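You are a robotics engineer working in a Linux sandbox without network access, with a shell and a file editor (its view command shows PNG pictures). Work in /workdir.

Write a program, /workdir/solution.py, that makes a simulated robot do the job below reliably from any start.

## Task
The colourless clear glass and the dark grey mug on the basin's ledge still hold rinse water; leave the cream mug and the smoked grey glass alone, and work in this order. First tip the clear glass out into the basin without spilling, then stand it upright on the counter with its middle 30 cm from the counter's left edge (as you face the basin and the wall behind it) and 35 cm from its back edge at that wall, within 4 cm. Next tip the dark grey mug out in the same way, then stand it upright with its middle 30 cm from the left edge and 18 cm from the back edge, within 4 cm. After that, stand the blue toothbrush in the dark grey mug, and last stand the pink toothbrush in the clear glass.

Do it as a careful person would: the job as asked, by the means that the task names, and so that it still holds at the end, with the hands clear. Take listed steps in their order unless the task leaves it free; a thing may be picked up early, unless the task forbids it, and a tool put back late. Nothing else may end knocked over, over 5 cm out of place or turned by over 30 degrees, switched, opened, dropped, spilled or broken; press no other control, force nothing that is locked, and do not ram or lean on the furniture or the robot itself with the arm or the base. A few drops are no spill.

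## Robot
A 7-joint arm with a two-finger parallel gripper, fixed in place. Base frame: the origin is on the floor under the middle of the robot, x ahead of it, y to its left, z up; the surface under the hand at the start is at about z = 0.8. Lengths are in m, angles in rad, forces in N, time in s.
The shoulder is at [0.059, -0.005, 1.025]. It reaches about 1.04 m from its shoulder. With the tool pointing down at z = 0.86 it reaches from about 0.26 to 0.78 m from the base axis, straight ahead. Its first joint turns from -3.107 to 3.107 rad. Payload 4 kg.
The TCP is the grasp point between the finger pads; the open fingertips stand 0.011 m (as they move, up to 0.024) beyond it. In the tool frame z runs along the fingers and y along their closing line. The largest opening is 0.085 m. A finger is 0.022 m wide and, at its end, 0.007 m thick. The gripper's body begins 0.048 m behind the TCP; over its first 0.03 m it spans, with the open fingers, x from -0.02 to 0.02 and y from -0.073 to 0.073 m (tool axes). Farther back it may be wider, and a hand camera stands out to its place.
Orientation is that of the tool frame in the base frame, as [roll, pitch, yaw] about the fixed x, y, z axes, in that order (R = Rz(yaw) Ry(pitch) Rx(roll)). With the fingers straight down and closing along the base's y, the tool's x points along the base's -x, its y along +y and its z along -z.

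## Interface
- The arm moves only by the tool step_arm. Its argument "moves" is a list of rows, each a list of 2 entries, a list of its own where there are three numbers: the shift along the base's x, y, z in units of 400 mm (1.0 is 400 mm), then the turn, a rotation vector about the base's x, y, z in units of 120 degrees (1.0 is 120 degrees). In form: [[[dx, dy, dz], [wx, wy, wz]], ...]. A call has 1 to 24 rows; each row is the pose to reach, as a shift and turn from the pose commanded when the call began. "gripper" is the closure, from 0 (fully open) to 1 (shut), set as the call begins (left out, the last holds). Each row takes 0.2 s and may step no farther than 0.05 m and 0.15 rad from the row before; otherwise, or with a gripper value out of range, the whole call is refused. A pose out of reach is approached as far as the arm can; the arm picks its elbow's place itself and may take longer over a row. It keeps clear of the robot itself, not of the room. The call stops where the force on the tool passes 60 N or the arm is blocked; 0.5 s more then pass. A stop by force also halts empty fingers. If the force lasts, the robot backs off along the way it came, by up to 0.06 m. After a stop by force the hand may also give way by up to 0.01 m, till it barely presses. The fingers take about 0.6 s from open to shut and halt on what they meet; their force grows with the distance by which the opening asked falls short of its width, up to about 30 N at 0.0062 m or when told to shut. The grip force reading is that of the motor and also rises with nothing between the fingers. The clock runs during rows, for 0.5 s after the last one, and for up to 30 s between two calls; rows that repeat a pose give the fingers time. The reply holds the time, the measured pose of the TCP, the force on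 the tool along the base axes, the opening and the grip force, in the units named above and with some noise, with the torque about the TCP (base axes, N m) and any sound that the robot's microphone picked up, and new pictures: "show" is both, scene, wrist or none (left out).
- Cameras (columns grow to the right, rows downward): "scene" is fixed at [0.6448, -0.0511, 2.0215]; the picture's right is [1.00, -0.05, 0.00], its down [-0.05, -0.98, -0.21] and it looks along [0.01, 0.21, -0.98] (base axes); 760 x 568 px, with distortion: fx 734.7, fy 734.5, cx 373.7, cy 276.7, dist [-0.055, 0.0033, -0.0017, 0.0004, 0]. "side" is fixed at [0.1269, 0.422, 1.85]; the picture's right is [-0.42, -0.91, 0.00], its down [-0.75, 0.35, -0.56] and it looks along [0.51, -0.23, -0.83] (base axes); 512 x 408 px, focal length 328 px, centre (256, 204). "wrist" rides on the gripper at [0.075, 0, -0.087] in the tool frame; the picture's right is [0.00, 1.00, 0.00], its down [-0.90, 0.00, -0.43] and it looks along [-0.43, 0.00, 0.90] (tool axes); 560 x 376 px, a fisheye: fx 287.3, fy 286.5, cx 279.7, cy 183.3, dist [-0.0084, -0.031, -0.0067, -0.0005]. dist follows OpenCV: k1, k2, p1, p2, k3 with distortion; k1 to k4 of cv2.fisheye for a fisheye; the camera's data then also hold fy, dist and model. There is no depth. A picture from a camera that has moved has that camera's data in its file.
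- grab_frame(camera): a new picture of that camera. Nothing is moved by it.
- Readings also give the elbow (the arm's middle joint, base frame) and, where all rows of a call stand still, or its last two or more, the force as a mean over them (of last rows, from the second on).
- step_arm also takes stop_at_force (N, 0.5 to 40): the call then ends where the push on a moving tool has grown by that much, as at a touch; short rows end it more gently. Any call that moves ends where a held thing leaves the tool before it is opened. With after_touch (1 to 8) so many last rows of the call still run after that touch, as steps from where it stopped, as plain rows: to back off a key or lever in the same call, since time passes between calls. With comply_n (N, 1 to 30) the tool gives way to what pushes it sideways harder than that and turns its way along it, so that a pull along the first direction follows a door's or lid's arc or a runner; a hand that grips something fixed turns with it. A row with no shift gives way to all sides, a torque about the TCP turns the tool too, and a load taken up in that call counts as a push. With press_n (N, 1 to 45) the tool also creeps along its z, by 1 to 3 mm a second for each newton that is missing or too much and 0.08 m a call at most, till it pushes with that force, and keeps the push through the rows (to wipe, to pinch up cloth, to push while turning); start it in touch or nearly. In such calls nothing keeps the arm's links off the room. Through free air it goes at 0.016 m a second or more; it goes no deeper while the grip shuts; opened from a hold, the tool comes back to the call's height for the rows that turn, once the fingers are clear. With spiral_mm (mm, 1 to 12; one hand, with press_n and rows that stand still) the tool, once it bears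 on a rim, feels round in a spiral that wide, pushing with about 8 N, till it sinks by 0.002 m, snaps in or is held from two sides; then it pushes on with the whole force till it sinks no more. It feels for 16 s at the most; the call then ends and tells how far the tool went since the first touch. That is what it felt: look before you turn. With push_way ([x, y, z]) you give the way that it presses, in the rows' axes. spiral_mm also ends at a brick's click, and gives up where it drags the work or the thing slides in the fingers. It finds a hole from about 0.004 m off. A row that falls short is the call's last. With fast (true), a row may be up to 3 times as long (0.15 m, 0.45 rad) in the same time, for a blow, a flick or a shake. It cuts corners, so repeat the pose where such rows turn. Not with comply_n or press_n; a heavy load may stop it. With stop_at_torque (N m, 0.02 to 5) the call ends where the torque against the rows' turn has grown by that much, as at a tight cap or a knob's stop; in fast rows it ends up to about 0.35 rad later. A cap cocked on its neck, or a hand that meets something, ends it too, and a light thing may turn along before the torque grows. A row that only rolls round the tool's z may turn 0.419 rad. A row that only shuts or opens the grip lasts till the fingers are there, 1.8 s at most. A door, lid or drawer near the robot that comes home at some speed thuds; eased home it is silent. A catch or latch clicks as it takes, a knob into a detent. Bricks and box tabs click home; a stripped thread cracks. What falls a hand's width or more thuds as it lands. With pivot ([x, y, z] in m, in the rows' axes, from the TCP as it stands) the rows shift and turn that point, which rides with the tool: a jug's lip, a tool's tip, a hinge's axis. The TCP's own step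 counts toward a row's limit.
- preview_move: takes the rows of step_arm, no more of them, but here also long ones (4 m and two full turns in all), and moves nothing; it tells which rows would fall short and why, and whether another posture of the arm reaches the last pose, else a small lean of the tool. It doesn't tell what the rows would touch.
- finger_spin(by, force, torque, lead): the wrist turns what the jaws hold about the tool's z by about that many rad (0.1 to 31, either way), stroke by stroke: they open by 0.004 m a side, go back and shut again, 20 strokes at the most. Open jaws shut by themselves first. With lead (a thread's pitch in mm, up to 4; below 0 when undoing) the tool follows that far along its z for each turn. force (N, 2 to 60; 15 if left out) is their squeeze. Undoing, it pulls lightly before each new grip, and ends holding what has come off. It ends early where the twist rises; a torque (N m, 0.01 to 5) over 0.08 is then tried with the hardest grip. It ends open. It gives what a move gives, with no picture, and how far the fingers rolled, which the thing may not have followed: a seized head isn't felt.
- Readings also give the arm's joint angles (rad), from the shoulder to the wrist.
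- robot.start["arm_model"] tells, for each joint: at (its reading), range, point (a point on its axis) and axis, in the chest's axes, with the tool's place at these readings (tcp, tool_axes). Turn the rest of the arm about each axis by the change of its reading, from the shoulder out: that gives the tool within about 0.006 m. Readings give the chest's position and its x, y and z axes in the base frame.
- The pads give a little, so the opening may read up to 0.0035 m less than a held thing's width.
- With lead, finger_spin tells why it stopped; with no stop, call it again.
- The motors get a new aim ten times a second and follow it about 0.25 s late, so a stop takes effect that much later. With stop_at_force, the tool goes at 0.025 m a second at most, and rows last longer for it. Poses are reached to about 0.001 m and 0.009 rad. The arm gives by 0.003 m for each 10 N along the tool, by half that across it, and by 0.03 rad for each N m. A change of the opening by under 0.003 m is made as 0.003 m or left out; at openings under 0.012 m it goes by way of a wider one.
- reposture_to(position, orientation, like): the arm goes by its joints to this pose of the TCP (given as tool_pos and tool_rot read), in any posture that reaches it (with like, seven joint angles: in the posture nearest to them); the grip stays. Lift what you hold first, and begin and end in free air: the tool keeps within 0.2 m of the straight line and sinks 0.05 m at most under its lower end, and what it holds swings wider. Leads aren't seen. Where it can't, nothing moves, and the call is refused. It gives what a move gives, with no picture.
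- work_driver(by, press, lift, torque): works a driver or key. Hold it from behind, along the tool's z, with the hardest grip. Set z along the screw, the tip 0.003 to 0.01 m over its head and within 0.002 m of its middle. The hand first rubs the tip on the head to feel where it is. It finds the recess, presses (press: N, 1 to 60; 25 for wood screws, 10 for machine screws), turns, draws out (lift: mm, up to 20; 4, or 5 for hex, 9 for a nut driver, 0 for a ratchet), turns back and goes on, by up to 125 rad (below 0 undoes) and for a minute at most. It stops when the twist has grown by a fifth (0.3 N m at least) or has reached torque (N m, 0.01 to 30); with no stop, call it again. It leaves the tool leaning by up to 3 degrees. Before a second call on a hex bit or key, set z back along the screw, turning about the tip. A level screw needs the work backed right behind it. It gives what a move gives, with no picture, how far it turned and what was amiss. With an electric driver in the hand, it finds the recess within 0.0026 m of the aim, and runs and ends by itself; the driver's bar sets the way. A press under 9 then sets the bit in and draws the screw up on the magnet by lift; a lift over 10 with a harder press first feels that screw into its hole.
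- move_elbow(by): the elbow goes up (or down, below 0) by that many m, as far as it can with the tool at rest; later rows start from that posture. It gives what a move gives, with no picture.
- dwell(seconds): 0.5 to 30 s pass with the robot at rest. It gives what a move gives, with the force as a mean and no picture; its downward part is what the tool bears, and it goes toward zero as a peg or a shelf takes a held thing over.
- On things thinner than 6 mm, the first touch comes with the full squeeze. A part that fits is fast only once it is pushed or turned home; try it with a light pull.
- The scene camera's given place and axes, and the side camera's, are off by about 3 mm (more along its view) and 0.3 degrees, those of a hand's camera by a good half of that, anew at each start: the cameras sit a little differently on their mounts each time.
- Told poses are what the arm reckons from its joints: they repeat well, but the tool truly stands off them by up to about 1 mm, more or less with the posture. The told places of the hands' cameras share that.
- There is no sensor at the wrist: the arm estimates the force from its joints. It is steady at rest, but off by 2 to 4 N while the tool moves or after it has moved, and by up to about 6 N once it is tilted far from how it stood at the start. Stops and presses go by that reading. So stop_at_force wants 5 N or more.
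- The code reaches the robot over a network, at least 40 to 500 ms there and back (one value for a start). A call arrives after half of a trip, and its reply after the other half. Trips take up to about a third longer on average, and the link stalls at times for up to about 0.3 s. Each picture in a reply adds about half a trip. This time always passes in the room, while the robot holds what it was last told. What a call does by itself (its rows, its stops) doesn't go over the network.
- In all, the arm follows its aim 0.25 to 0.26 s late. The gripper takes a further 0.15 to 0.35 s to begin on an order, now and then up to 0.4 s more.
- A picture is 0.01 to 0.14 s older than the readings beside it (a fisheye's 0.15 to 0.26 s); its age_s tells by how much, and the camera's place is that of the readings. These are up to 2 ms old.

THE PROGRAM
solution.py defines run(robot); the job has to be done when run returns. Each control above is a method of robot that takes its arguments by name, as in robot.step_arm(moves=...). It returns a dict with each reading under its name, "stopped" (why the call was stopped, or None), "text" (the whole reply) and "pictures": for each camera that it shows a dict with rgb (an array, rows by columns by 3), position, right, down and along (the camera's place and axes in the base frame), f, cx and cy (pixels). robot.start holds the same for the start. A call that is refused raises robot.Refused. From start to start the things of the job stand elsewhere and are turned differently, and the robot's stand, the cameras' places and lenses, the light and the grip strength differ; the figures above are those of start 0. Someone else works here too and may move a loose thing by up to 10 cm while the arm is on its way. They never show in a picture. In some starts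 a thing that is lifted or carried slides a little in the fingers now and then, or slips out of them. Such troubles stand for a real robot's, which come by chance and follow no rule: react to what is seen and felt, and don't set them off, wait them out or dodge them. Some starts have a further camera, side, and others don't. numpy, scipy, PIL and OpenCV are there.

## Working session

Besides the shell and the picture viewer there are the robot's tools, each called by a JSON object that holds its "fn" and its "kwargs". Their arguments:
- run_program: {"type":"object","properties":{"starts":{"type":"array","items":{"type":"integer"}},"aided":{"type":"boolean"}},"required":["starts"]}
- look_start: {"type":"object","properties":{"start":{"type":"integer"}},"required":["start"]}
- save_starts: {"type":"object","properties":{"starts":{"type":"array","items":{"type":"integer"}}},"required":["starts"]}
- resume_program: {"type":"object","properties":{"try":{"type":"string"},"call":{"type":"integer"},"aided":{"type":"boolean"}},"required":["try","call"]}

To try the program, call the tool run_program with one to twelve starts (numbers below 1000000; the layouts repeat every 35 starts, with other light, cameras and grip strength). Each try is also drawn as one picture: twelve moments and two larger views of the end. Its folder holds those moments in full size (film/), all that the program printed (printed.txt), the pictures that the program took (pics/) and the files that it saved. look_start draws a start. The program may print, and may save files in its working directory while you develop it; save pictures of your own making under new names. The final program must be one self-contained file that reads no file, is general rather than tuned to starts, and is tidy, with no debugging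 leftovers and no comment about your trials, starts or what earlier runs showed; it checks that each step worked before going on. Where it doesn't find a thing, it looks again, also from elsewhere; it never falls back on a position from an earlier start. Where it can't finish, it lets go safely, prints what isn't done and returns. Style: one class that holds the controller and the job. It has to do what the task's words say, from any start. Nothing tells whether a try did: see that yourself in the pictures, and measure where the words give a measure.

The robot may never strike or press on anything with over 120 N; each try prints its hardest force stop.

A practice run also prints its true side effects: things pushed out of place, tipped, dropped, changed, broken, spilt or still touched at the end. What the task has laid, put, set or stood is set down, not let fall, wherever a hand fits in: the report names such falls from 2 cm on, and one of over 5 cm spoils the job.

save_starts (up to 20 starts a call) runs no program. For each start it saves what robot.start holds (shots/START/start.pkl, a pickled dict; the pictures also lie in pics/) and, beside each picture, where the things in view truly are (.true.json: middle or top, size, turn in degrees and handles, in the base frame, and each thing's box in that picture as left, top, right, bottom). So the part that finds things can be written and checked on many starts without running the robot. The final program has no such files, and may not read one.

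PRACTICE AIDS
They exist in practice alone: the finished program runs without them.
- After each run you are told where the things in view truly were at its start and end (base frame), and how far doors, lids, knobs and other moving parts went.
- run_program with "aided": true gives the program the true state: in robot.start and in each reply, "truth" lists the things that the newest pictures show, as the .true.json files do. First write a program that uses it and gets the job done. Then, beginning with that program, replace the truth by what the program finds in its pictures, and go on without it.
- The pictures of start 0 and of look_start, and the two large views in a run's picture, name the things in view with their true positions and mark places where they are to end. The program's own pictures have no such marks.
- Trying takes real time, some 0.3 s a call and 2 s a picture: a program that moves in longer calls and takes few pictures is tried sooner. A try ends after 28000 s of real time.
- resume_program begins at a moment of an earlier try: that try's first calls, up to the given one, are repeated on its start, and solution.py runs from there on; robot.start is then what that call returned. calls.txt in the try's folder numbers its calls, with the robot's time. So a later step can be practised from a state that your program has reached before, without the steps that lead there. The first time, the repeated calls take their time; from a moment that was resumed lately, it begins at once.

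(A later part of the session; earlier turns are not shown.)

View /workdir/v/m_scene0.png

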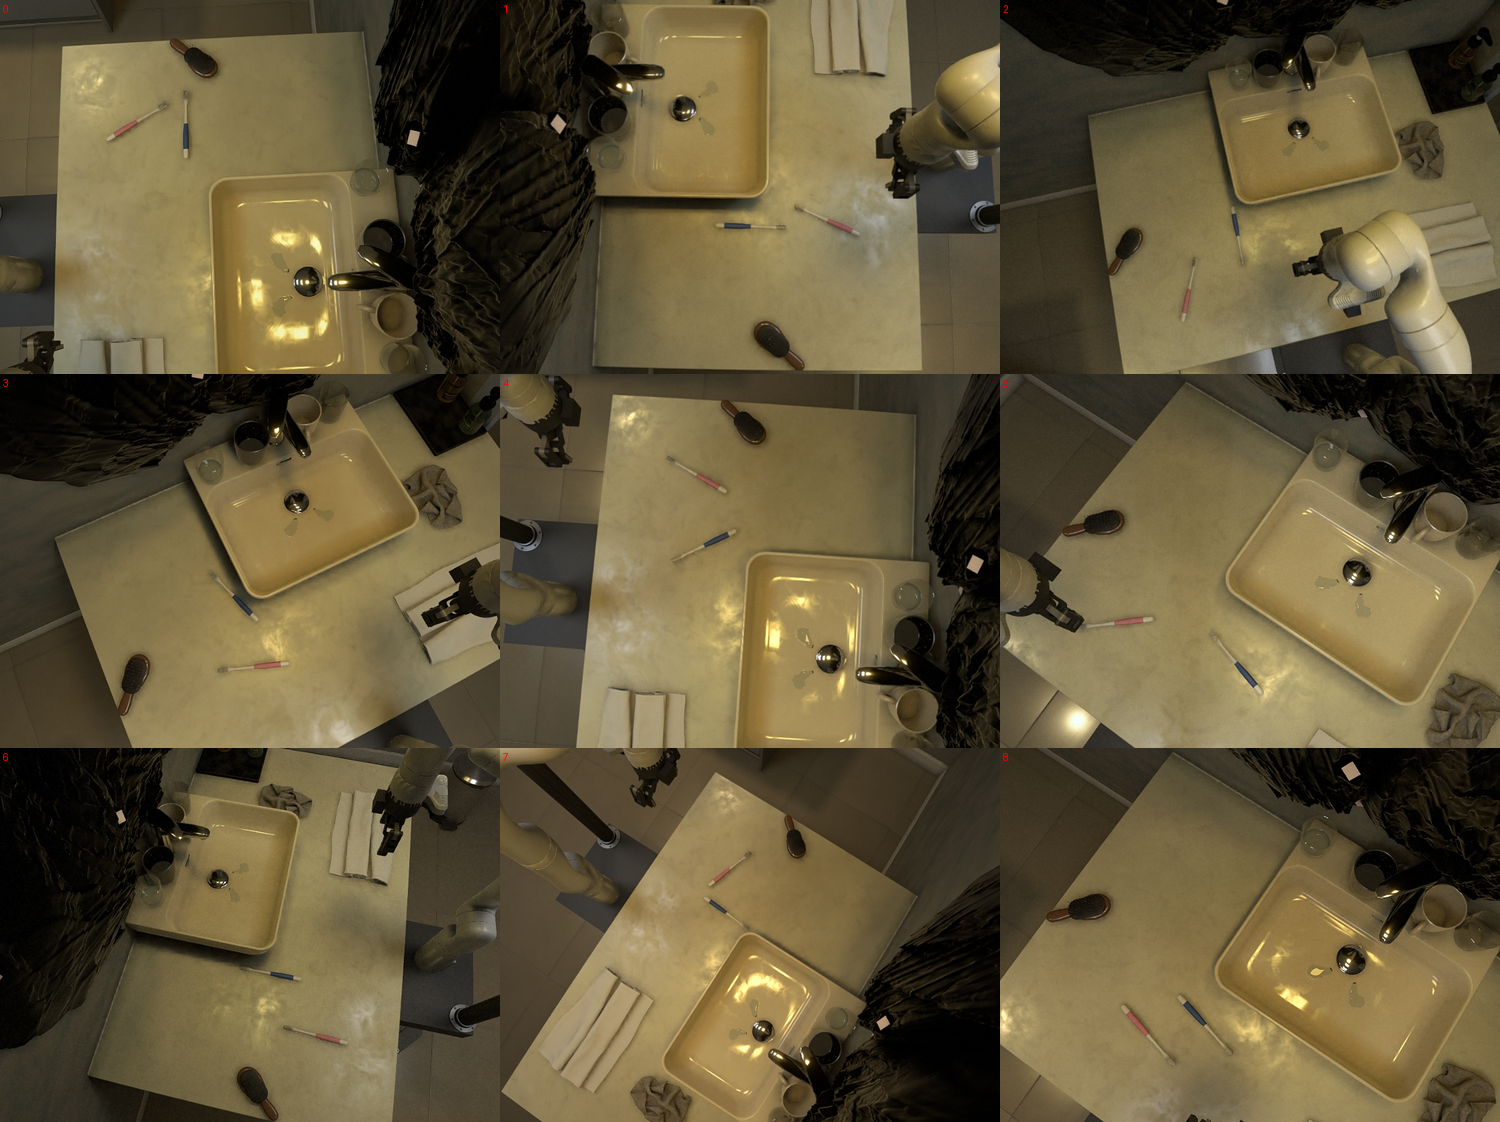

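View /workdir/v/m_scene1.png

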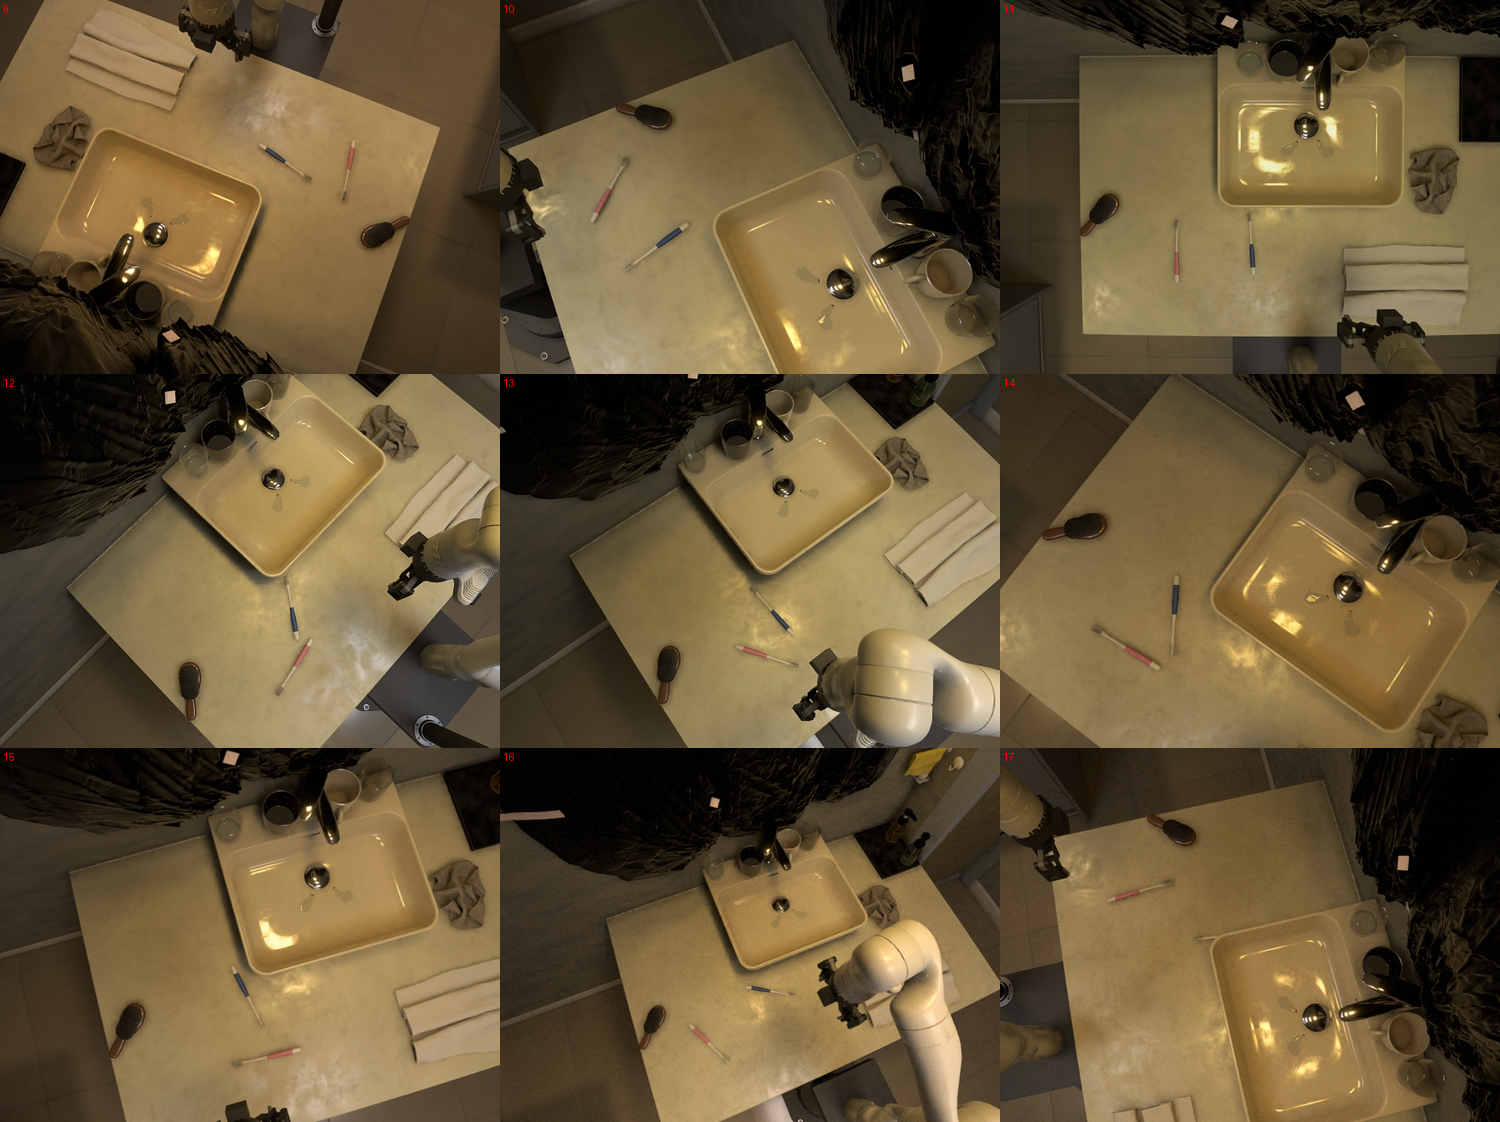

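View /workdir/v/m_scene2.png

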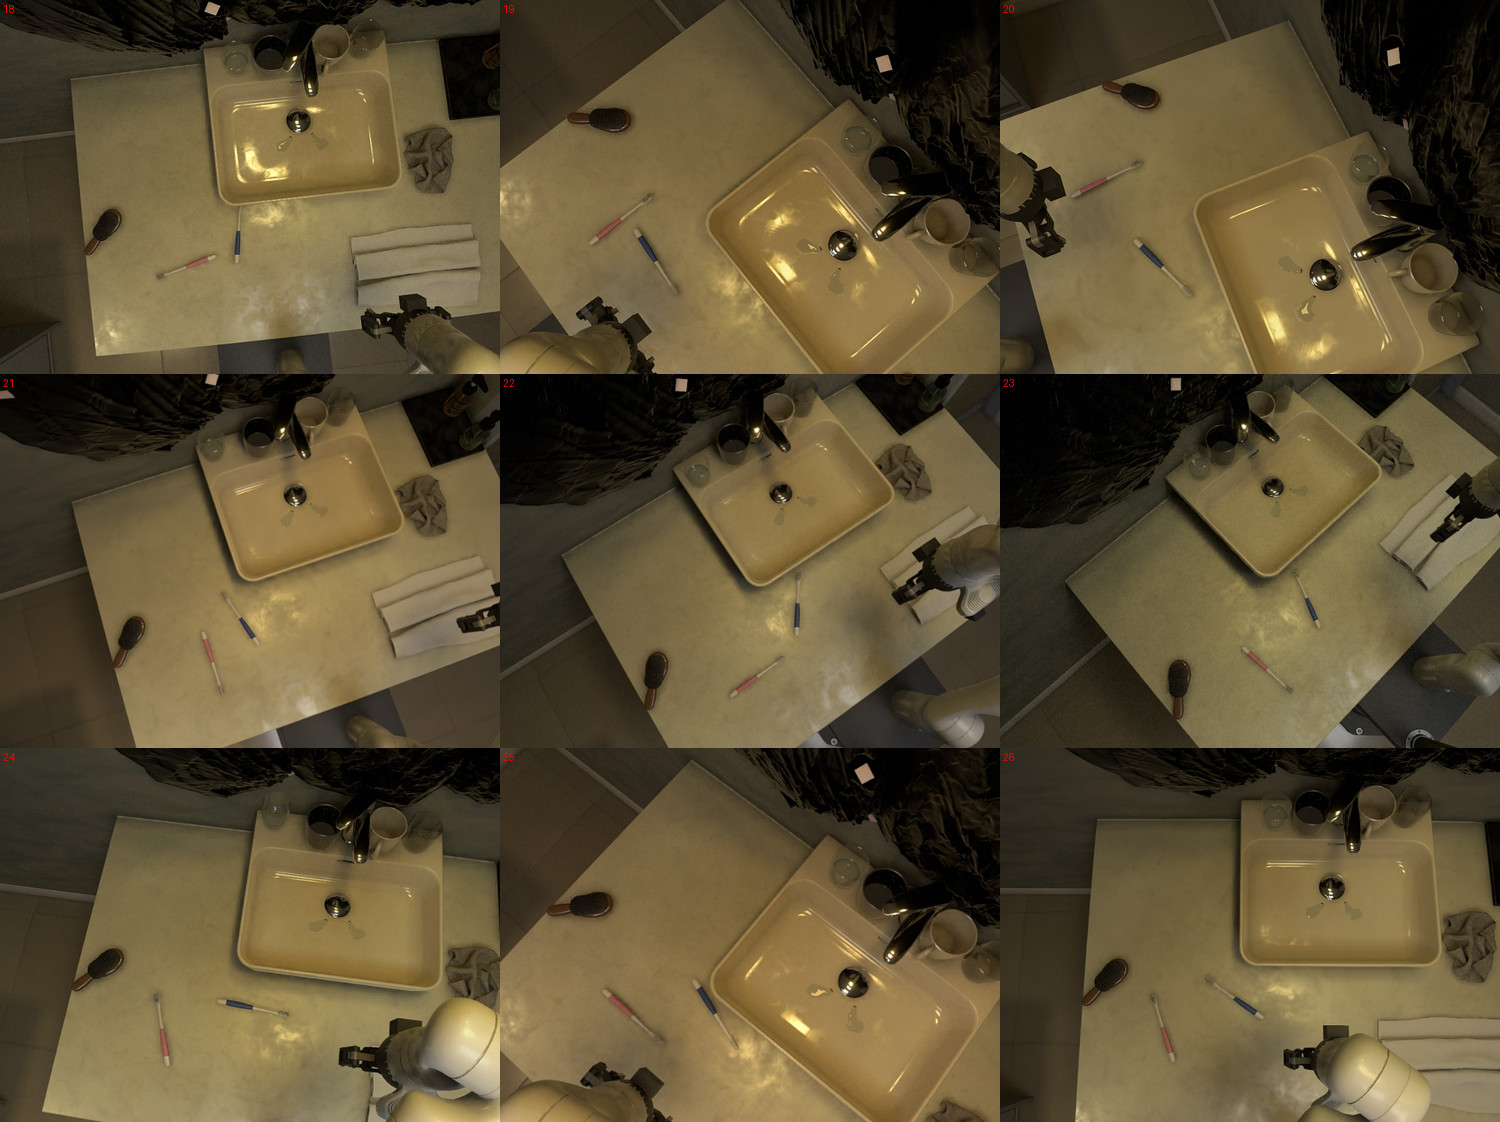

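```bash
cd /workdir; cat > cam.py <<'E'
import numpy as np, cv2
def project(c, P):
    P=np.asarray(P,float); d=P-np.asarray(c['position'])
    x=d@np.asarray(c['right']); y=d@np.asarray(c['down']); z=d@np.asarray(c['along'])
    k=c.get('dist'); fy=c.get('fy',c['f'])
    if c.get('model')=='fisheye':
        r=np.hypot(x,y); t=np.arctan2(r,z); t2=t*t
        td=t*(1+t2*(k[0]+t2*(k[1]+t2*(k[2]+t2*k[3]))))
        s=td/np.maximum(r,1e-9); u,v=x*s,y*s
    else:
        u,v=x/z,y/z
        if k is not None:
            r2=u*u+v*v; g=1+r2*(k[0]+r2*(k[1]+r2*k[4]))
            u,v=u*g+2*k[2]*u*v+k[3]*(r2+2*u*u), v*g+k[2]*(r2+2*v*v)+2*k[3]*u*v
    return np.stack([c['cx']+c['f']*u,c['cy']+fy*v],-1)
E
python3 - <<'E'
import pickle,json,numpy as np,cv2
from cam import *
tiles=[]
for s in [0,3,5,8,11,13,14,15,20,24,28,34]:
    d=pickle.load(open(f'shots/{s}/start.pkl','rb'))
    t=json.load(open(f'shots/{s}/pics/000_scene.true.json'))['things']
    b=[x for x in t if x['name']=='basin'][0]['centre']
    c=d['pictures']['scene']
    ys=np.arange(0.30,-0.15,-0.0009)+b[1]; xs=np.arange(0.30,0.02,-0.0009)+b[0]
    Y,X=np.meshgrid(ys,xs)
    uv=project(c,np.stack([X,Y,X*0+1.007],-1)).astype(np.float32)
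    im=cv2.remap(c['rgb'],uv[...,0],uv[...,1],cv2.INTER_CUBIC)
    im=(255*(im/255.)**0.6).astype(np.uint8)
    cv2.putText(im,str(s),(3,15),0,0.5,(255,0,0))
    tiles.append(im)
M=np.vstack([np.hstack(tiles[i:i+3]) for i in range(0,12,3)])
cv2.imwrite('v/a.png',M[...,::-1])
E
```

```text
(no output)
```

View /workdir/v/a.png

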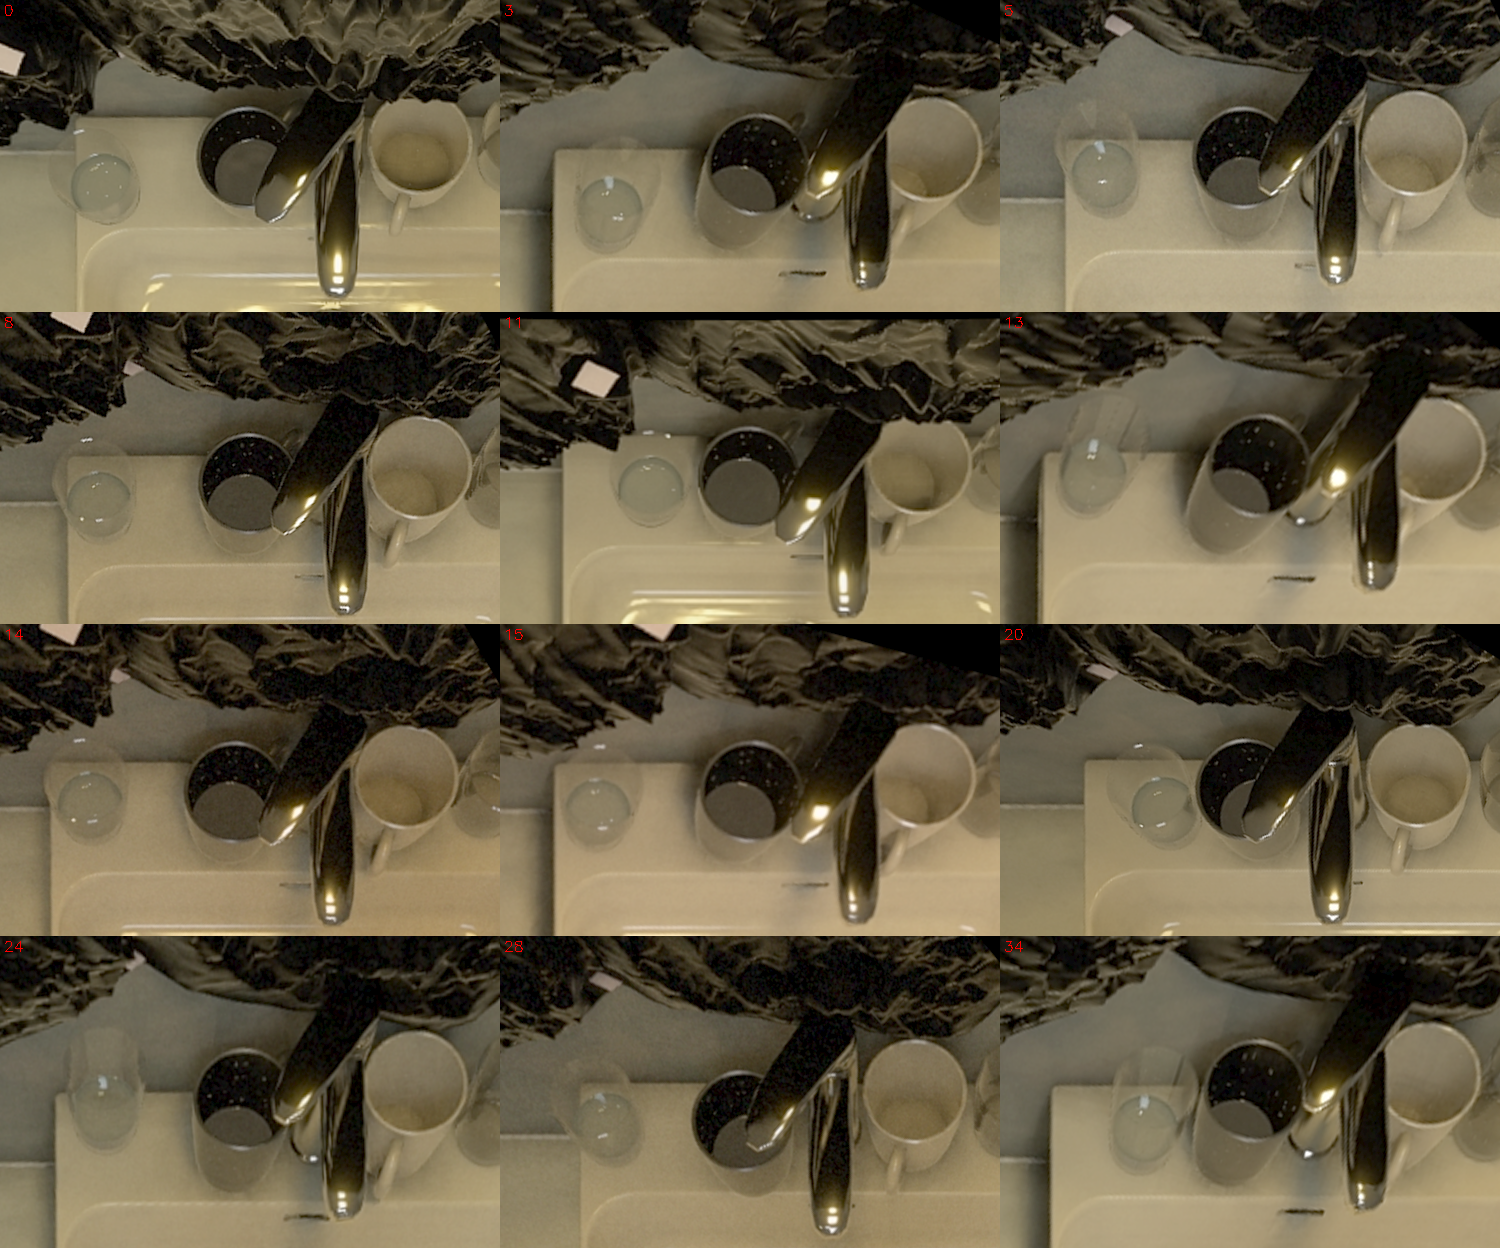

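```bash
cd /workdir; python3 - <<'E'
import pickle,json,numpy as np,cv2
from cam import *
tiles=[]
for s in [0,1,2,3,4,5]:
    d=pickle.load(open(f'shots/{s}/start.pkl','rb'))
    c=d['pictures']['side']; print(s,c['position'],c['along'],c['f'],c['rgb'].shape)
    im=(255*(c['rgb']/255.)**0.7).astype(np.uint8)
    tiles.append(cv2.resize(im,(512,408)))
M=np.vstack([np.hstack(tiles[i:i+3]) for i in range(0,6,3)])
cv2.imwrite('v/a.png',M[...,::-1])
for s in range(40):
    d=pickle.load(open(f'shots/{s}/start.pkl','rb'))
    w=d['pictures']['wrist']
    print(s,d['joint angles'],w['f'],w['rgb'].shape,w.get('model'), np.round(w['position']-np.array(d['tool_pos']),3), d['pictures']['side']['position'])
E
```

```text
0 [0.1269 0.422  1.85  ] [ 0.5072 -0.2319 -0.83  ] 327.5 (408, 512, 3)
1 [0.0395 0.6486 2.0557] [ 0.4742 -0.4175 -0.7751] 498.9 (408, 512, 3)
2 [0.0135 0.7173 1.6029] [ 0.5754 -0.5144 -0.6358] 332.1 (408, 512, 3)
3 [0.5136 1.0004 2.0312] [ 0.1125 -0.6081 -0.7859] 552.9 (408, 512, 3)
4 [0.1217 0.5067 1.7924] [ 0.5251 -0.3464 -0.7774] 334.8 (408, 512, 3)
5 [0.3596 0.6349 1.8354] [ 0.2852 -0.4956 -0.8204] 348.4 (408, 512, 3)
0 [-0.131, 0.045, 0.501, 1.251, -0.023, 1.85, -2.517] 287.3 (376, 560, 3) fisheye [-0.075  0.     0.087] [0.1269 0.422  1.85  ]
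1 [2.166, -0.309, 1.363, 1.368, 0.312, 1.826, 2.41] 287.3 (376, 560, 3) fisheye [-0.075 -0.     0.087] [0.0395 0.6486 2.0557]
2 [0.304, 0.028, -0.038, 1.34, 0.0, 1.773, 2.796] 287.3 (376, 560, 3) fisheye [-0.075  0.     0.087] [0.0135 0.7173 1.6029]
3 [0.031, 0.016, 0.332, 1.353, -0.005, 1.773, -2.841] 287.3 (376, 560, 3) fisheye [-0.075  0.     0.087] [0.5136 1.0004 2.0312]
4 [1.08, 0.086, 0.012, 1.278, -0.002, 1.778, 2.073] 287.3 (376, 560, 3) fisheye [-0.075  0.     0.087] [0.1217 0.5067 1.7924]
5 [0.831, 0.267, 0.031, 1.049, -0.009, 1.822, 2.339] 287.3 (376, 560, 3) fisheye [-0.075 -0.     0.087] [0.3596 0.6349 1.8354]
6 [0.038, 0.016, 0.33, 1.353, -0.005, 1.773, -2.85] 287.3 (376, 560, 3) fisheye [-0.075 -0.     0.087] [-0.3017  1.1273  2.0403]
7 [1.051, 0.084, 0.007, 1.281, -0.002, 1.778, 2.1] 287.3 (376, 560, 3) fisheye [-0.075  0.     0.087] [0.1841 0.5879 1.7844]
8 [0.112, 0.014, 0.295, 1.354, -0.003, 1.773, -2.96] 287.3 (376, 560, 3) fisheye [-0.075  0.     0.087] [0.5134 0.772  1.7178]
9 [1.918, -0.394, 1.292, 1.267, 0.41, 1.957, 2.655] 287.3 (376, 560, 3) fisheye [-0.075 -0.     0.087] [0.097  0.5772 1.7239]
10 [-0.08, 0.026, 0.456, 1.344, -0.012, 1.775, -2.608] 287.3 (376, 560, 3) fisheye [-0.075  0.     0.087] [0.5199 0.6204 1.5511]
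11 [0.215, 0.028, 0.466, 1.265, -0.014, 1.852, -2.892] 287.3 (376, 560, 3) fisheye [-0.075  0.     0.087] [0.2522 0.6771 1.7485]
12 [1.869, -0.278, 1.363, 1.375, 0.281, 1.815, 2.695] 287.3 (376, 560, 3) fisheye [-0.075  0.001  0.087] [ 0.6154 -0.4155  1.7172]
13 [0.906, 0.093, 0.119, 1.108, -0.003, 1.944, 2.354] 287.3 (376, 560, 3) fisheye [-0.075  0.001  0.087] [0.4107 0.9289 1.5508]
14 [1.815, -0.482, 1.203, 1.374, 0.478, 1.913, 2.66] 287.3 (376, 560, 3) fisheye [-0.075 -0.     0.087] [0.3959 1.25   1.7621]
15 [1.887, -0.482, 1.204, 1.374, 0.478, 1.913, 2.588] 287.3 (376, 560, 3) fisheye [-0.075  0.     0.087] [0.5714 0.5186 1.7265]
16 [-1.213, 0.173, 0.269, 0.991, -0.047, 1.983, -1.681] 287.3 (376, 560, 3) fisheye [-0.075  0.     0.087] [ 1.0338 -0.4703  1.6169]
17 [0.864, 0.272, 0.033, 1.045, -0.009, 1.824, 2.309] 287.3 (376, 560, 3) fisheye [-0.075  0.     0.087] [0.3217 0.8535 1.5943]
18 [-0.138, 0.045, 0.501, 1.243, -0.026, 1.855, -2.513] 287.3 (376, 560, 3) fisheye [-0.076  0.     0.086] [0.105  0.5466 1.6974]
19 [1.85, -0.269, 1.367, 1.375, 0.272, 1.812, 2.717] 287.3 (376, 560, 3) fisheye [-0.075  0.     0.087] [0.3036 1.2037 1.6741]
20 [0.354, 0.028, -0.007, 1.34, 0.002, 1.773, 2.78] 287.3 (376, 560, 3) fisheye [-0.075 -0.     0.087] [-0.0667  1.2663  2.0903]
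21 [-0.478, 0.087, 0.232, 1.084, -0.023, 1.972, -2.442] 287.3 (376, 560, 3) fisheye [-0.075  0.     0.087] [0.0022 0.7893 2.0424]
22 [1.81, -0.492, 1.197, 1.374, 0.487, 1.92, 2.662] 287.3 (376, 560, 3) fisheye [-0.075  0.     0.087] [0.1383 0.7634 1.5311]
23 [-0.063, 0.019, 0.305, 1.349, -0.005, 1.773, -2.775] 287.3 (376, 560, 3) fisheye [-0.075  0.     0.087] [0.2026 1.0452 1.8935]
24 [0.323, 0.063, 0.784, 1.15, -0.047, 1.948, -2.702] 287.3 (376, 560, 3) fisheye [-0.075  0.     0.087] [0.3813 0.795  1.7317]
25 [0.195, 0.023, 0.003, 1.346, 0.0, 1.775, 2.95] 287.3 (376, 560, 3) fisheye [-0.075  0.     0.087] [-0.0441  0.8067  1.8235]
26 [-2.051, -0.443, -1.264, 1.323, -0.452, 1.925, -2.489] 287.3 (376, 560, 3) fisheye [-0.075  0.     0.087] [0.6539 0.9867 1.5219]
27 [0.723, 0.089, -0.01, 1.103, 0.0, 1.95, 2.41] 287.3 (376, 560, 3) fisheye [-0.075 -0.     0.087] [ 0.5496 -0.4382  1.7742]
28 [2.056, -0.559, 1.136, 1.37, 0.548, 1.969, 2.388] 287.3 (376, 560, 3) fisheye [-0.075 -0.     0.087] [0.2498 0.5786 1.8006]
29 [0.415, 0.075, -0.075, 1.105, 0.007, 1.96, 2.656] 287.3 (376, 560, 3) fisheye [-0.075  0.     0.087] [ 0.4062 -0.5986  2.025 ]
30 [-0.637, 0.257, 0.106, 1.068, -0.028, 1.819, -2.409] 287.3 (376, 560, 3) fisheye [-0.075  0.     0.087] [ 0.7535 -0.5927  1.764 ]
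31 [1.951, -0.408, 1.288, 1.215, 0.436, 2.009, 2.649] 287.3 (376, 560, 3) fisheye [-0.075 -0.     0.087] [0.3614 0.6269 1.5328]
32 [0.052, 0.017, 0.449, 1.351, -0.007, 1.775, -2.749] 287.3 (376, 560, 3) fisheye [-0.075  0.     0.087] [0.564  0.9295 1.627 ]
33 [-0.157, 0.035, 0.543, 1.335, -0.019, 1.775, -2.447] 287.3 (376, 560, 3) fisheye [-0.075  0.     0.087] [0.2434 1.1136 1.7828]
34 [0.04, 0.017, 0.447, 1.351, -0.007, 1.773, -2.735] 287.3 (376, 560, 3) fisheye [-0.075 -0.     0.087] [0.1607 0.7704 1.5509]
35 [1.189, 0.091, 0.07, 1.271, -0.007, 1.778, 2.021] 287.3 (376, 560, 3) fisheye [-0.075 -0.     0.087] [0.3867 1.0796 2.0159]
36 [-0.656, 0.267, 0.105, 1.054, -0.028, 1.824, -2.391] 287.3 (376, 560, 3) fisheye [-0.075  0.     0.087] [0.3408 0.6088 1.7728]
37 [0.065, 0.269, -0.483, 1.08, 0.127, 1.817, 2.639] 287.3 (376, 560, 3) fisheye [-0.075  0.     0.087] [-0.0275  0.6074  2.1188]
38 [0.0, 0.031, 0.609, 1.342, -0.016, 1.777, -2.532] 287.3 (376, 560, 3) fisheye [-0.075 -0.     0.087] [0.6807 0.9677 1.5746]
39 [0.726, 0.084, -0.007, 1.133, 0.0, 1.927, 2.407] 287.3 (376, 560, 3) fisheye [-0.075 -0.     0.087] [0.5425 0.9847 1.5093]
```

View /workdir/v/a.png

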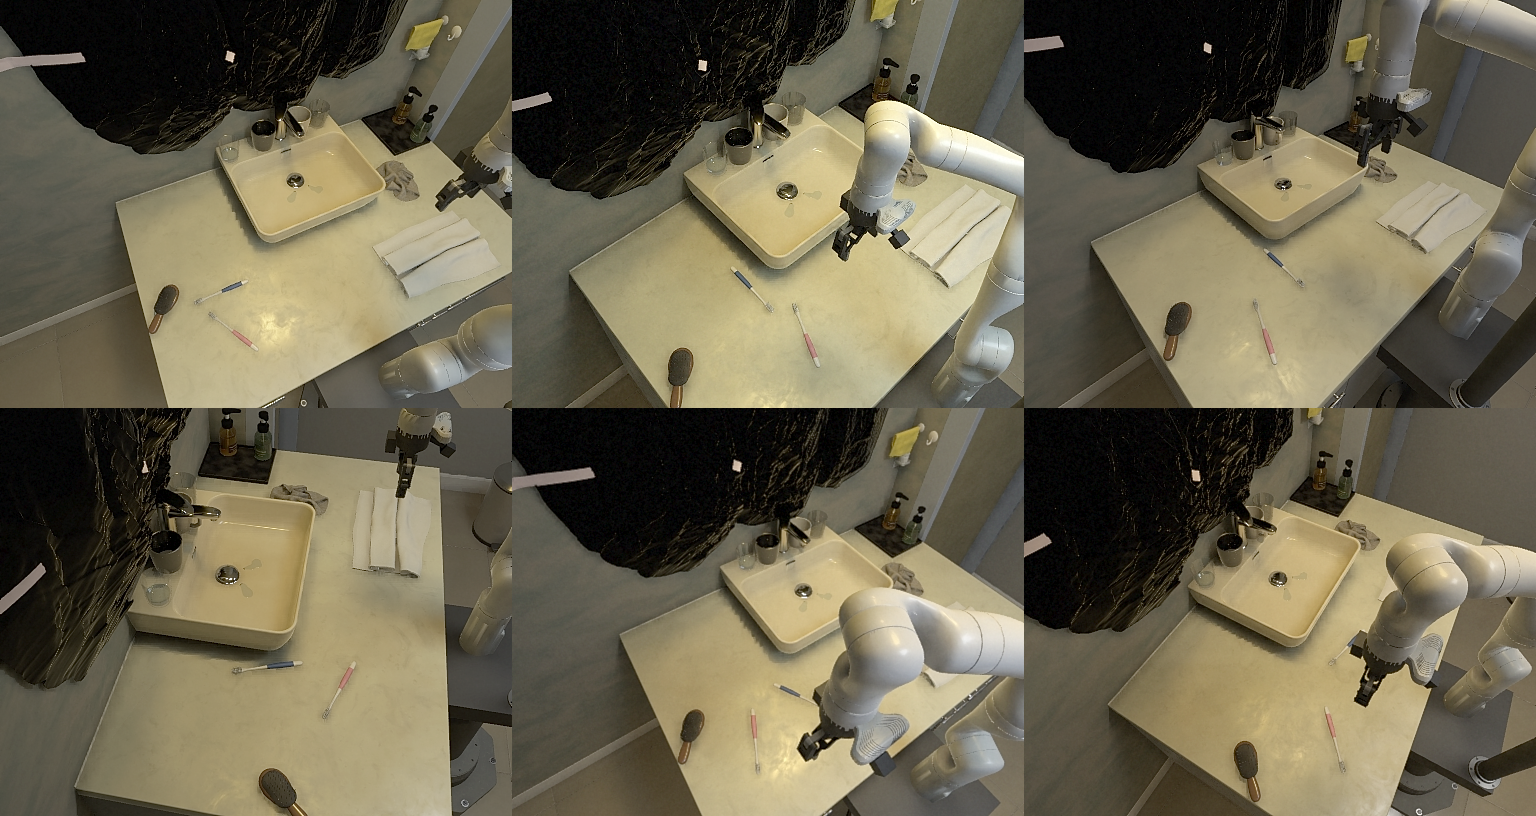

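```bash
cd /workdir; cat > kin.py <<'E'
import numpy as np, pickle
from scipy.spatial.transform import Rotation as Ro
class Arm:
    def __init__(s, start):
        m=start['arm_model']; s.q0=np.array(m['at']); s.rng=np.array(m['range'])
        c=np.array(start['chest position'])
        s.pt=np.array(m['point'])+c; s.ax=np.array(m['axis']); s.ax/=np.linalg.norm(s.ax,axis=1)[:,None]
        s.tcp=np.array(m['tcp'])+c; s.R0=np.array(m['tool_axes']).T
    def fk(s,q):
        R=np.eye(3); t=np.zeros(3); P=[];A=[]
        for i in range(7):
            P.append(R@s.pt[i]+t); A.append(R@s.ax[i])
            Ri=Ro.from_rotvec(s.ax[i]*(q[i]-s.q0[i])).as_matrix()
            t=t+R@(s.pt[i]-Ri@s.pt[i]); R=R@Ri
        return R@s.tcp+t, R@s.R0, np.array(P), np.array(A)
    def ik(s,p,R,q,it=100):
        q=np.array(q,float)
        for _ in range(it):
            p0,R0,P,A=s.fk(q)
            e=np.r_[p-p0,0.3*Ro.from_matrix(R@R0.T).as_rotvec()]
            if np.linalg.norm(e)<1e-4: break
            J=np.vstack([np.cross(A,p0-P).T,0.3*A.T])
            dq=J.T@np.linalg.solve(J@J.T+1e-4*np.eye(6),e)
            dq*=min(1,0.3/np.abs(dq).max())
            q=np.clip(q+dq,s.rng[:,0],s.rng[:,1])
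        return q,np.linalg.norm(e)
def att(head,pitch,roll=0):
    h,p=np.radians(head),np.radians(pitch)
    z=np.array([np.cos(h)*np.cos(p),np.sin(h)*np.cos(p),-np.sin(p)])
    x=np.array([np.cos(h)*np.sin(p),np.sin(h)*np.sin(p),np.cos(p)])
    return np.c_[x,np.cross(z,x),z]@Ro.from_rotvec([0,0,np.radians(roll)]).as_matrix()
E
cat > solution.py <<'E'
import numpy as np
from scipy.spatial.transform import Rotation as Ro
def att(head,pitch,roll=0):
    h,p=np.radians(head),np.radians(pitch)
    z=np.array([np.cos(h)*np.cos(p),np.sin(h)*np.cos(p),-np.sin(p)])
    x=np.array([np.cos(h)*np.sin(p),np.sin(h)*np.sin(p),np.cos(p)])
    return np.c_[x,np.cross(z,x),z]@Ro.from_rotvec([0,0,np.radians(roll)]).as_matrix()
class C:
    def __init__(s,r): s.r=r; s.last=r.start
    def pose(s): return np.array(s.last['tool_pos']),Ro.from_euler('xyz',s.last['tool_rot']).as_matrix()
    def go(s,p,R,**k):
        p0,R0=s.pose(); d=np.array(p)-p0; w=Ro.from_matrix(R@R0.T).as_rotvec()
        n=int(max(np.linalg.norm(d)/0.03,np.linalg.norm(w)/0.12))+1
        n=min(n,24)
        rows=[[list(d*i/n/0.4),list(w*i/n/np.radians(120))] for i in range(1,n+1)]
        s.last=s.r.step_arm(moves=rows,**k); print('go',np.round(p,3),s.last['text'].replace('\n','; '))
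def run(robot):
    c=C(robot)
    c.last=robot.reposture_to(position=[0.55,0.1,1.15],orientation=list(Ro.from_matrix(att(0,35)).as_euler('xyz')),like=[0.2,0.3,0,1.7,0,0.2,0])
    print(c.last['text'], list(c.last))
    for p,h,pi in [([0.70,0.08,1.08],0,20),([0.76,0.08,0.99],0,5),([0.78,0.12,0.96],-10,5),([0.78,0.20,1.0],-35,10),([0.80,0.27,1.0],-50,10),([0.84,0.12,1.10],-10,35),([0.76,0.04,1.12],0,-5),([0.72,0.3,1.12],-35,-5),([0.70,-0.1,1.06],20,5)]:
        c.go(p,att(h,pi))
        r=robot.grab_frame(camera='wrist')
    print(r['text'],list(r))
    print(robot.preview_move(moves=[[[0.8,0,0],[0,0,0]]]))
E
```

```text
(no output)
```

{"fn": "run_program", "kwargs": {"starts": [0]}}

```text
start 0: the program ran to its end; ended at 31 s after 20 calls; force stops 0; side effects: none; picture: runs/003_start0/film.png
truly, at the start (base frame, m): clear glass middle [0.922, 0.166, 0.965], turned -179.0 degrees; basin middle [0.781, -0.05, 0.861], turned -90.0 degrees; left counter top top [0.73, 0.36, 0.8], turned -90.0 degrees; mug middle [0.947, 0.013, 0.966], turned -40.0 degrees; toothbrush middle [0.501, 0.374, 0.808], turned 89.0 degrees; toothbrush middle [0.372, 0.388, 0.808], turned 30.0 degrees; towel middle [0.322, -0.35, 0.81], its own corners [[0.232, -0.162, 0.808], [0.192, -0.523, 0.809], [0.432, -0.531, 0.805], [0.431, -0.166, 0.804]], 46% lying open
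truly, at the end (base frame, m): clear glass middle [0.922, 0.166, 0.965], turned -179.0 degrees; basin middle [0.781, -0.05, 0.861], turned -90.0 degrees; left counter top top [0.73, 0.36, 0.8], turned -90.0 degrees; mug middle [0.947, 0.013, 0.966], turned -40.0 degrees; toothbrush middle [0.501, 0.374, 0.808], turned 89.0 degrees; toothbrush middle [0.372, 0.388, 0.808], turned 30.0 degrees; tap lever middle [0.915, -0.033, 1.103], turned to -0.0 degrees (shut 0.0, open 24.0); pop-up plug middle [0.79, -0.05, 0.839], slid to -0.0 (shut 0.0, open 0.011); tap heat collar middle [0.95, -0.055, 1.082], turned to -33.0 degrees (shut -45.0, open 45.0); mug middle [0.929, -0.124, 0.966], turned 164.0 degrees; smoked glass middle [0.954, -0.225, 0.966], turned -90.0 degrees; cleaning cloth middle [0.635, -0.432, 0.815], its own corners [[0.578, -0.424, 0.822], [0.662, -0.446, 0.834], [0.695, -0.363, 0.804], [0.615, -0.357, 0.813]], 41% lying open
truly, parts that move: tap lever turns from 0 (shut) to 24 (open) degrees: -0 at the start, -0 to -0 on the way, -0 at the end; pop-up plug slides from 0 (shut) to 11 (open) mm: -0 at the start, -0 to -0 on the way, -0 at the end; tap heat collar turns from -45 (shut) to 45 (open) degrees: -33 at the start, -33 to -33 on the way, -33 at the end
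st_force: [-2.7, 0.9, -0.2]; ft_torque: [-0.16, 0.01, 0.14]; grip_width: 0.0853; grasp_force: 0.0; joint angles: [0.702, 1.503, -0.871, 0.147, 2.258, 1.662, -1.614]; elbow: [0.3849, 0.2649, 1.0579]; out of reach, approached as far as the arm can: row 3 (row 3: the arm is stretched; short by 0.005 m and 0.017 rad); joints allow a turn about the tool's z of: [1.396, -4.538]; chest position: [-0.0, 0.0, 1.0247]; chest axes: [[1.0, 0.0001, 0.0], [-0.0001, 1.0, 0.0], [0.0, 0.0, 1.0]]
go [0.84 0.12 1.1 ] time_s: 19.1; tool_pos: [0.8405, 0.1193, 1.1002]; tool_rot: [-3.14, -0.967, -0.176]; wrist_force: [-1.3, 1.9, 0.2]; ft_torque: [-0.14, 0.07, -0.21]; grip_width: 0.0853; grasp_force: 0.2; joint angles: [-0.222, 1.007, -1.374, 1.178, 1.873, 1.211, -1.241]; elbow: [0.4009, -0.0879, 1.255]; joints allow a turn about the tool's z of: [1.92, -4.189]; chest position: [-0.0, 0.0, 1.0247]; chest axes: [[1.0, 0.0, 0.0], [0.0, 1.0, 0.0], [0.0, 0.0, 1.0]]
go [0.76 0.04 1.12] time_s: 21.4; tool_pos: [0.7591, 0.041, 1.1197]; tool_rot: [-0.016, -1.489, -3.121]; wrist_force: [-1.0, 2.2, -0.5]; ft_torque: [0.0, 0.17, -0.59]; grip_width: 0.0853; grasp_force: 0.1; joint angles: [-0.613, 1.014, -1.178, 2.004, 3.023, 1.265, -2.178]; elbow: [0.3439, -0.211, 1.2519]; joints allow a turn about the tool's z of: [1.396, -6.283]; chest position: [-0.0, 0.0, 1.0247]; chest axes: [[1.0, 0.0, 0.0], [0.0, 1.0, 0.0], [0.0, 0.0, 1.0]]
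go [0.72 0.3  1.12] time_s: 24.9; tool_pos: [0.721, 0.2999, 1.1204]; tool_rot: [-0.014, -1.477, 2.54]; wrist_force: [-1.7, 0.5, 0.5]; ft_torque: [-0.12, 0.25, -0.07]; grip_width: 0.0853; grasp_force: 0.0; joint angles: [0.583, 1.121, -0.695, 1.065, 2.224, 1.866, -1.967]; elbow: [0.379, 0.202, 1.212]; joints allow a turn about the tool's z of: [1.222, -5.061]; chest position: [-0.0, 0.0, 1.0247]; chest axes: [[1.0, 0.0, 0.0], [0.0, 1.0, 0.0], [0.0, 0.0, 1.0]]
go [ 0.7  -0.1   1.06] time_s: 30.6; tool_pos: [0.7003, -0.0992, 1.0594]; tool_rot: [3.129, -1.48, 0.363]; wrist_force: [-2.8, 0.7, -1.1]; ft_torque: [-0.08, -0.06, -0.28]; grip_width: 0.0853; grasp_force: 0.1; joint angles: [-1.286, 1.403, -1.573, 1.958, 2.885, 0.319, -1.492]; elbow: [0.1649, -0.3999, 1.1009]; joints allow a turn about the tool's z of: [3.142, -4.712]; chest position: [-0.0, 0.0, 1.0247]; chest axes: [[1.0, 0.0, 0.0], [0.0, 1.0, 0.0], [0.0, 0.0, 1.0]]
taken ['stopped', 'text', 'taken', 'pictures']
{'stopped': None, 'text': 'every row is in reach', 'every row is in reach': '', 'pictures': {}}
```

```bash
cd /workdir; ls runs/003_start0 runs/003_start0/pics; cut -c1-420 runs/003_start0/printed.txt | head -24; cat > mont.py <<'E'
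import sys,cv2,numpy as np
def mont(files,out,cols=3,scale=1.0,gamma=0.75,crop=None):
    T=[]
    for f in files:
        im=cv2.imread(f) if isinstance(f,str) else f
        if crop: im=im[crop[1]:crop[3],crop[0]:crop[2]]
        im=cv2.resize(im,None,fx=scale,fy=scale,interpolation=cv2.INTER_CUBIC if scale>1 else cv2.INTER_AREA)
        im=(255*(im/255.)**gamma).astype(np.uint8)
        if isinstance(f,str): cv2.putText(im,f.split('/')[-1][:-4],(3,14),0,0.45,(0,0,255))
        T.append(im)
    h=max(t.shape[0] for t in T); w=max(t.shape[1] for t in T)
    M=np.zeros((h*((len(T)+cols-1)//cols),w*min(cols,len(T)),3),np.uint8)
    for i,t in enumerate(T): M[i//cols*h:i//cols*h+t.shape[0],i%cols*w:i%cols*w+t.shape[1]]=t
    cv2.imwrite(out,M)
if __name__=='__main__':
    mont(sys.argv[3:],'v/a.png',int(sys.argv[1]),float(sys.argv[2]))
E
python3 mont.py 3 1 $(ls runs/003_start0/pics/*wrist.png | tail -9)
```

```text
runs/003_start0:
calls.txt
film
film.png
pics
printed.txt
solution.py

runs/003_start0/pics:
000_scene.json
000_scene.png
000_side.json
000_side.png
000_wrist.json
000_wrist.png
004_wrist.json
004_wrist.png
006_wrist.json
006_wrist.png
009_wrist.json
009_wrist.png
011_wrist.json
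011_wrist.png
014_wrist.json
014_wrist.png
016_wrist.json
016_wrist.png
019_wrist.json
019_wrist.png
021_wrist.json
021_wrist.png
024_wrist.json
024_wrist.png
time_s: 5.7
tool_pos: [0.5495, 0.1001, 1.1504]
tool_rot: [3.141, -0.958, -0.002]
wrist_force: [-2.3, 1.2, -0.2]
ft_torque: [-0.02, -0.08, -0.27]
grip_width: 0.0853
grasp_force: 0.1
joint angles: [-0.555, -0.105, -0.846, 2.011, 0.613, 0.333, -0.819]
elbow: [0.015, 0.0192, 1.443]
chest position: [-0.0, 0.0, 1.0247]
chest axes: [[1.0, 0.0, 0.0], [0.0, 1.0, 0.0], [0.0, 0.0, 1.0]] ['stopped', 'text', 'time_s', 'tool_pos', 'tool_rot', 'wrist_force', 'ft_torque', 'grip_width', 'grasp_force', 'joint angles', 'elbow', 'chest position', 'chest axes', 'pictures']
go [0.7  0.08 1.08] time_s: 8.8; tool_pos: [0.7002, 0.0801, 1.0788]; tool_rot: [-3.135, -1.224, -0.007]; wrist_force: [-1.6, 2.4, -1.4]; ft_torque: [-0.13, 0.01, -0.36]; grip_width: 0.0853; grasp_force: 0.1; joint angles: [-0.522, 0.618, -1.08, 2.026, 2.351, 0.864, -2.138]; elbow: [0.2631, -0.127, 1.371]; joints allow a turn about the tool's z of: [2.443, -6.283]; chest position: [-0.0, 0.0, 1.0247]; chest axes: [[1.
go [0.76 0.08 0.99] time_s: 10.5; tool_pos: [0.7606, 0.0801, 0.9914]; tool_rot: [3.075, -1.48, 0.066]; wrist_force: [-1.1, 1.0, -2.0]; ft_torque: [-0.02, -0.29, -0.29]; grip_width: 0.0853; grasp_force: 0.1; joint angles: [-0.38, 1.065, -0.904, 2.0, 2.948, 1.326, -2.334]; elbow: [0.3962, -0.1431, 1.233]; joints allow a turn about the tool's z of: [1.396, -6.283]; chest position: [-0.0, 0.0, 1.0247]; chest axes: [[1.0,
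go [0.78 0.12 0.96] time_s: 11.9; tool_pos: [0.7797, 0.1194, 0.9597]; tool_rot: [3.142, -1.487, -0.173]; wrist_force: [-2.8, 1.7, -0.4]; ft_torque: [-0.13, -0.02, -0.36]; grip_width: 0.0853; grasp_force: 0.1; joint angles: [-0.152, 1.185, -0.892, 1.824, 2.768, 1.534, -2.288]; elbow: [0.4422, -0.066, 1.188]; joints allow a turn about the tool's z of: [1.222, -6.283]; chest position: [-0.0, 0.0, 1.0247]; chest axes: [[
go [0.78 0.2  1.  ] time_s: 13.8; tool_pos: [0.7799, 0.1997, 0.9993]; tool_rot: [-3.141, -1.393, -0.611]; wrist_force: [-1.0, 1.2, 0.0]; ft_torque: [-0.11, 0.07, -0.21]; grip_width: 0.0853; grasp_force: 0.1; joint angles: [0.264, 1.234, -0.977, 1.215, 2.295, 1.773, -2.016]; elbow: [0.4441, 0.0948, 1.1692]; joints allow a turn about the tool's z of: [1.396, -5.236]; chest position: [-0.0, 0.0, 1.0247]; chest axes: [[1
go [0.8  0.27 1.  ] time_s: 15.9; tool_pos: [0.7984, 0.2662, 1.0]; tool_rot: [-3.135, -1.393, -0.863]; wrist_force: [-2.7, 0.9, -0.2]; ft_torque: [-0.16, 0.01, 0.14]; grip_width: 0.0853; grasp_force: 0.0; joint angles: [0.702, 1.503, -0.871, 0.147, 2.258, 1.662, -1.614]; elbow: [0.3849, 0.2649, 1.0579]; out of reach, approached as far as the arm can: row 3 (row 3: the arm is stretched; short by 0.005 m and 0.017 rad)
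go [0.84 0.12 1.1 ] time_s: 19.1; tool_pos: [0.8405, 0.1193, 1.1002]; tool_rot: [-3.14, -0.967, -0.176]; wrist_force: [-1.3, 1.9, 0.2]; ft_torque: [-0.14, 0.07, -0.21]; grip_width: 0.0853; grasp_force: 0.2; joint angles: [-0.222, 1.007, -1.374, 1.178, 1.873, 1.211, -1.241]; elbow: [0.4009, -0.0879, 1.255]; joints allow a turn about the tool's z of: [1.92, -4.189]; chest position: [-0.0, 0.0, 1.0247]; chest axes: [[1.
go [0.76 0.04 1.12] time_s: 21.4; tool_pos: [0.7591, 0.041, 1.1197]; tool_rot: [-0.016, -1.489, -3.121]; wrist_force: [-1.0, 2.2, -0.5]; ft_torque: [0.0, 0.17, -0.59]; grip_width: 0.0853; grasp_force: 0.1; joint angles: [-0.613, 1.014, -1.178, 2.004, 3.023, 1.265, -2.178]; elbow: [0.3439, -0.211, 1.2519]; joints allow a turn about the tool's z of: [1.396, -6.283]; chest position: [-0.0, 0.0, 1.0247]; chest axes: [[1.
go [0.72 0.3  1.12] time_s: 24.9; tool_pos: [0.721, 0.2999, 1.1204]; tool_rot: [-0.014, -1.477, 2.54]; wrist_force: [-1.7, 0.5, 0.5]; ft_torque: [-0.12, 0.25, -0.07]; grip_width: 0.0853; grasp_force: 0.0; joint angles: [0.583, 1.121, -0.695, 1.065, 2.224, 1.866, -1.967]; elbow: [0.379, 0.202, 1.212]; joints allow a turn about the tool's z of: [1.222, -5.061]; chest position: [-0.0, 0.0, 1.0247]; chest axes: [[1.0, 0.
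go [ 0.7  -0.1   1.06] time_s: 30.6; tool_pos: [0.7003, -0.0992, 1.0594]; tool_rot: [3.129, -1.48, 0.363]; wrist_force: [-2.8, 0.7, -1.1]; ft_torque: [-0.08, -0.06, -0.28]; grip_width: 0.0853; grasp_force: 0.1; joint angles: [-1.286, 1.403, -1.573, 1.958, 2.885, 0.319, -1.492]; elbow: [0.1649, -0.3999, 1.1009]; joints allow a turn about the tool's z of: [3.142, -4.712]; chest position: [-0.0, 0.0, 1.0247]; chest axes
taken ['stopped', 'text', 'taken', 'pictures']
{'stopped': None, 'text': 'every row is in reach', 'every row is in reach': '', 'pictures': {}}
```

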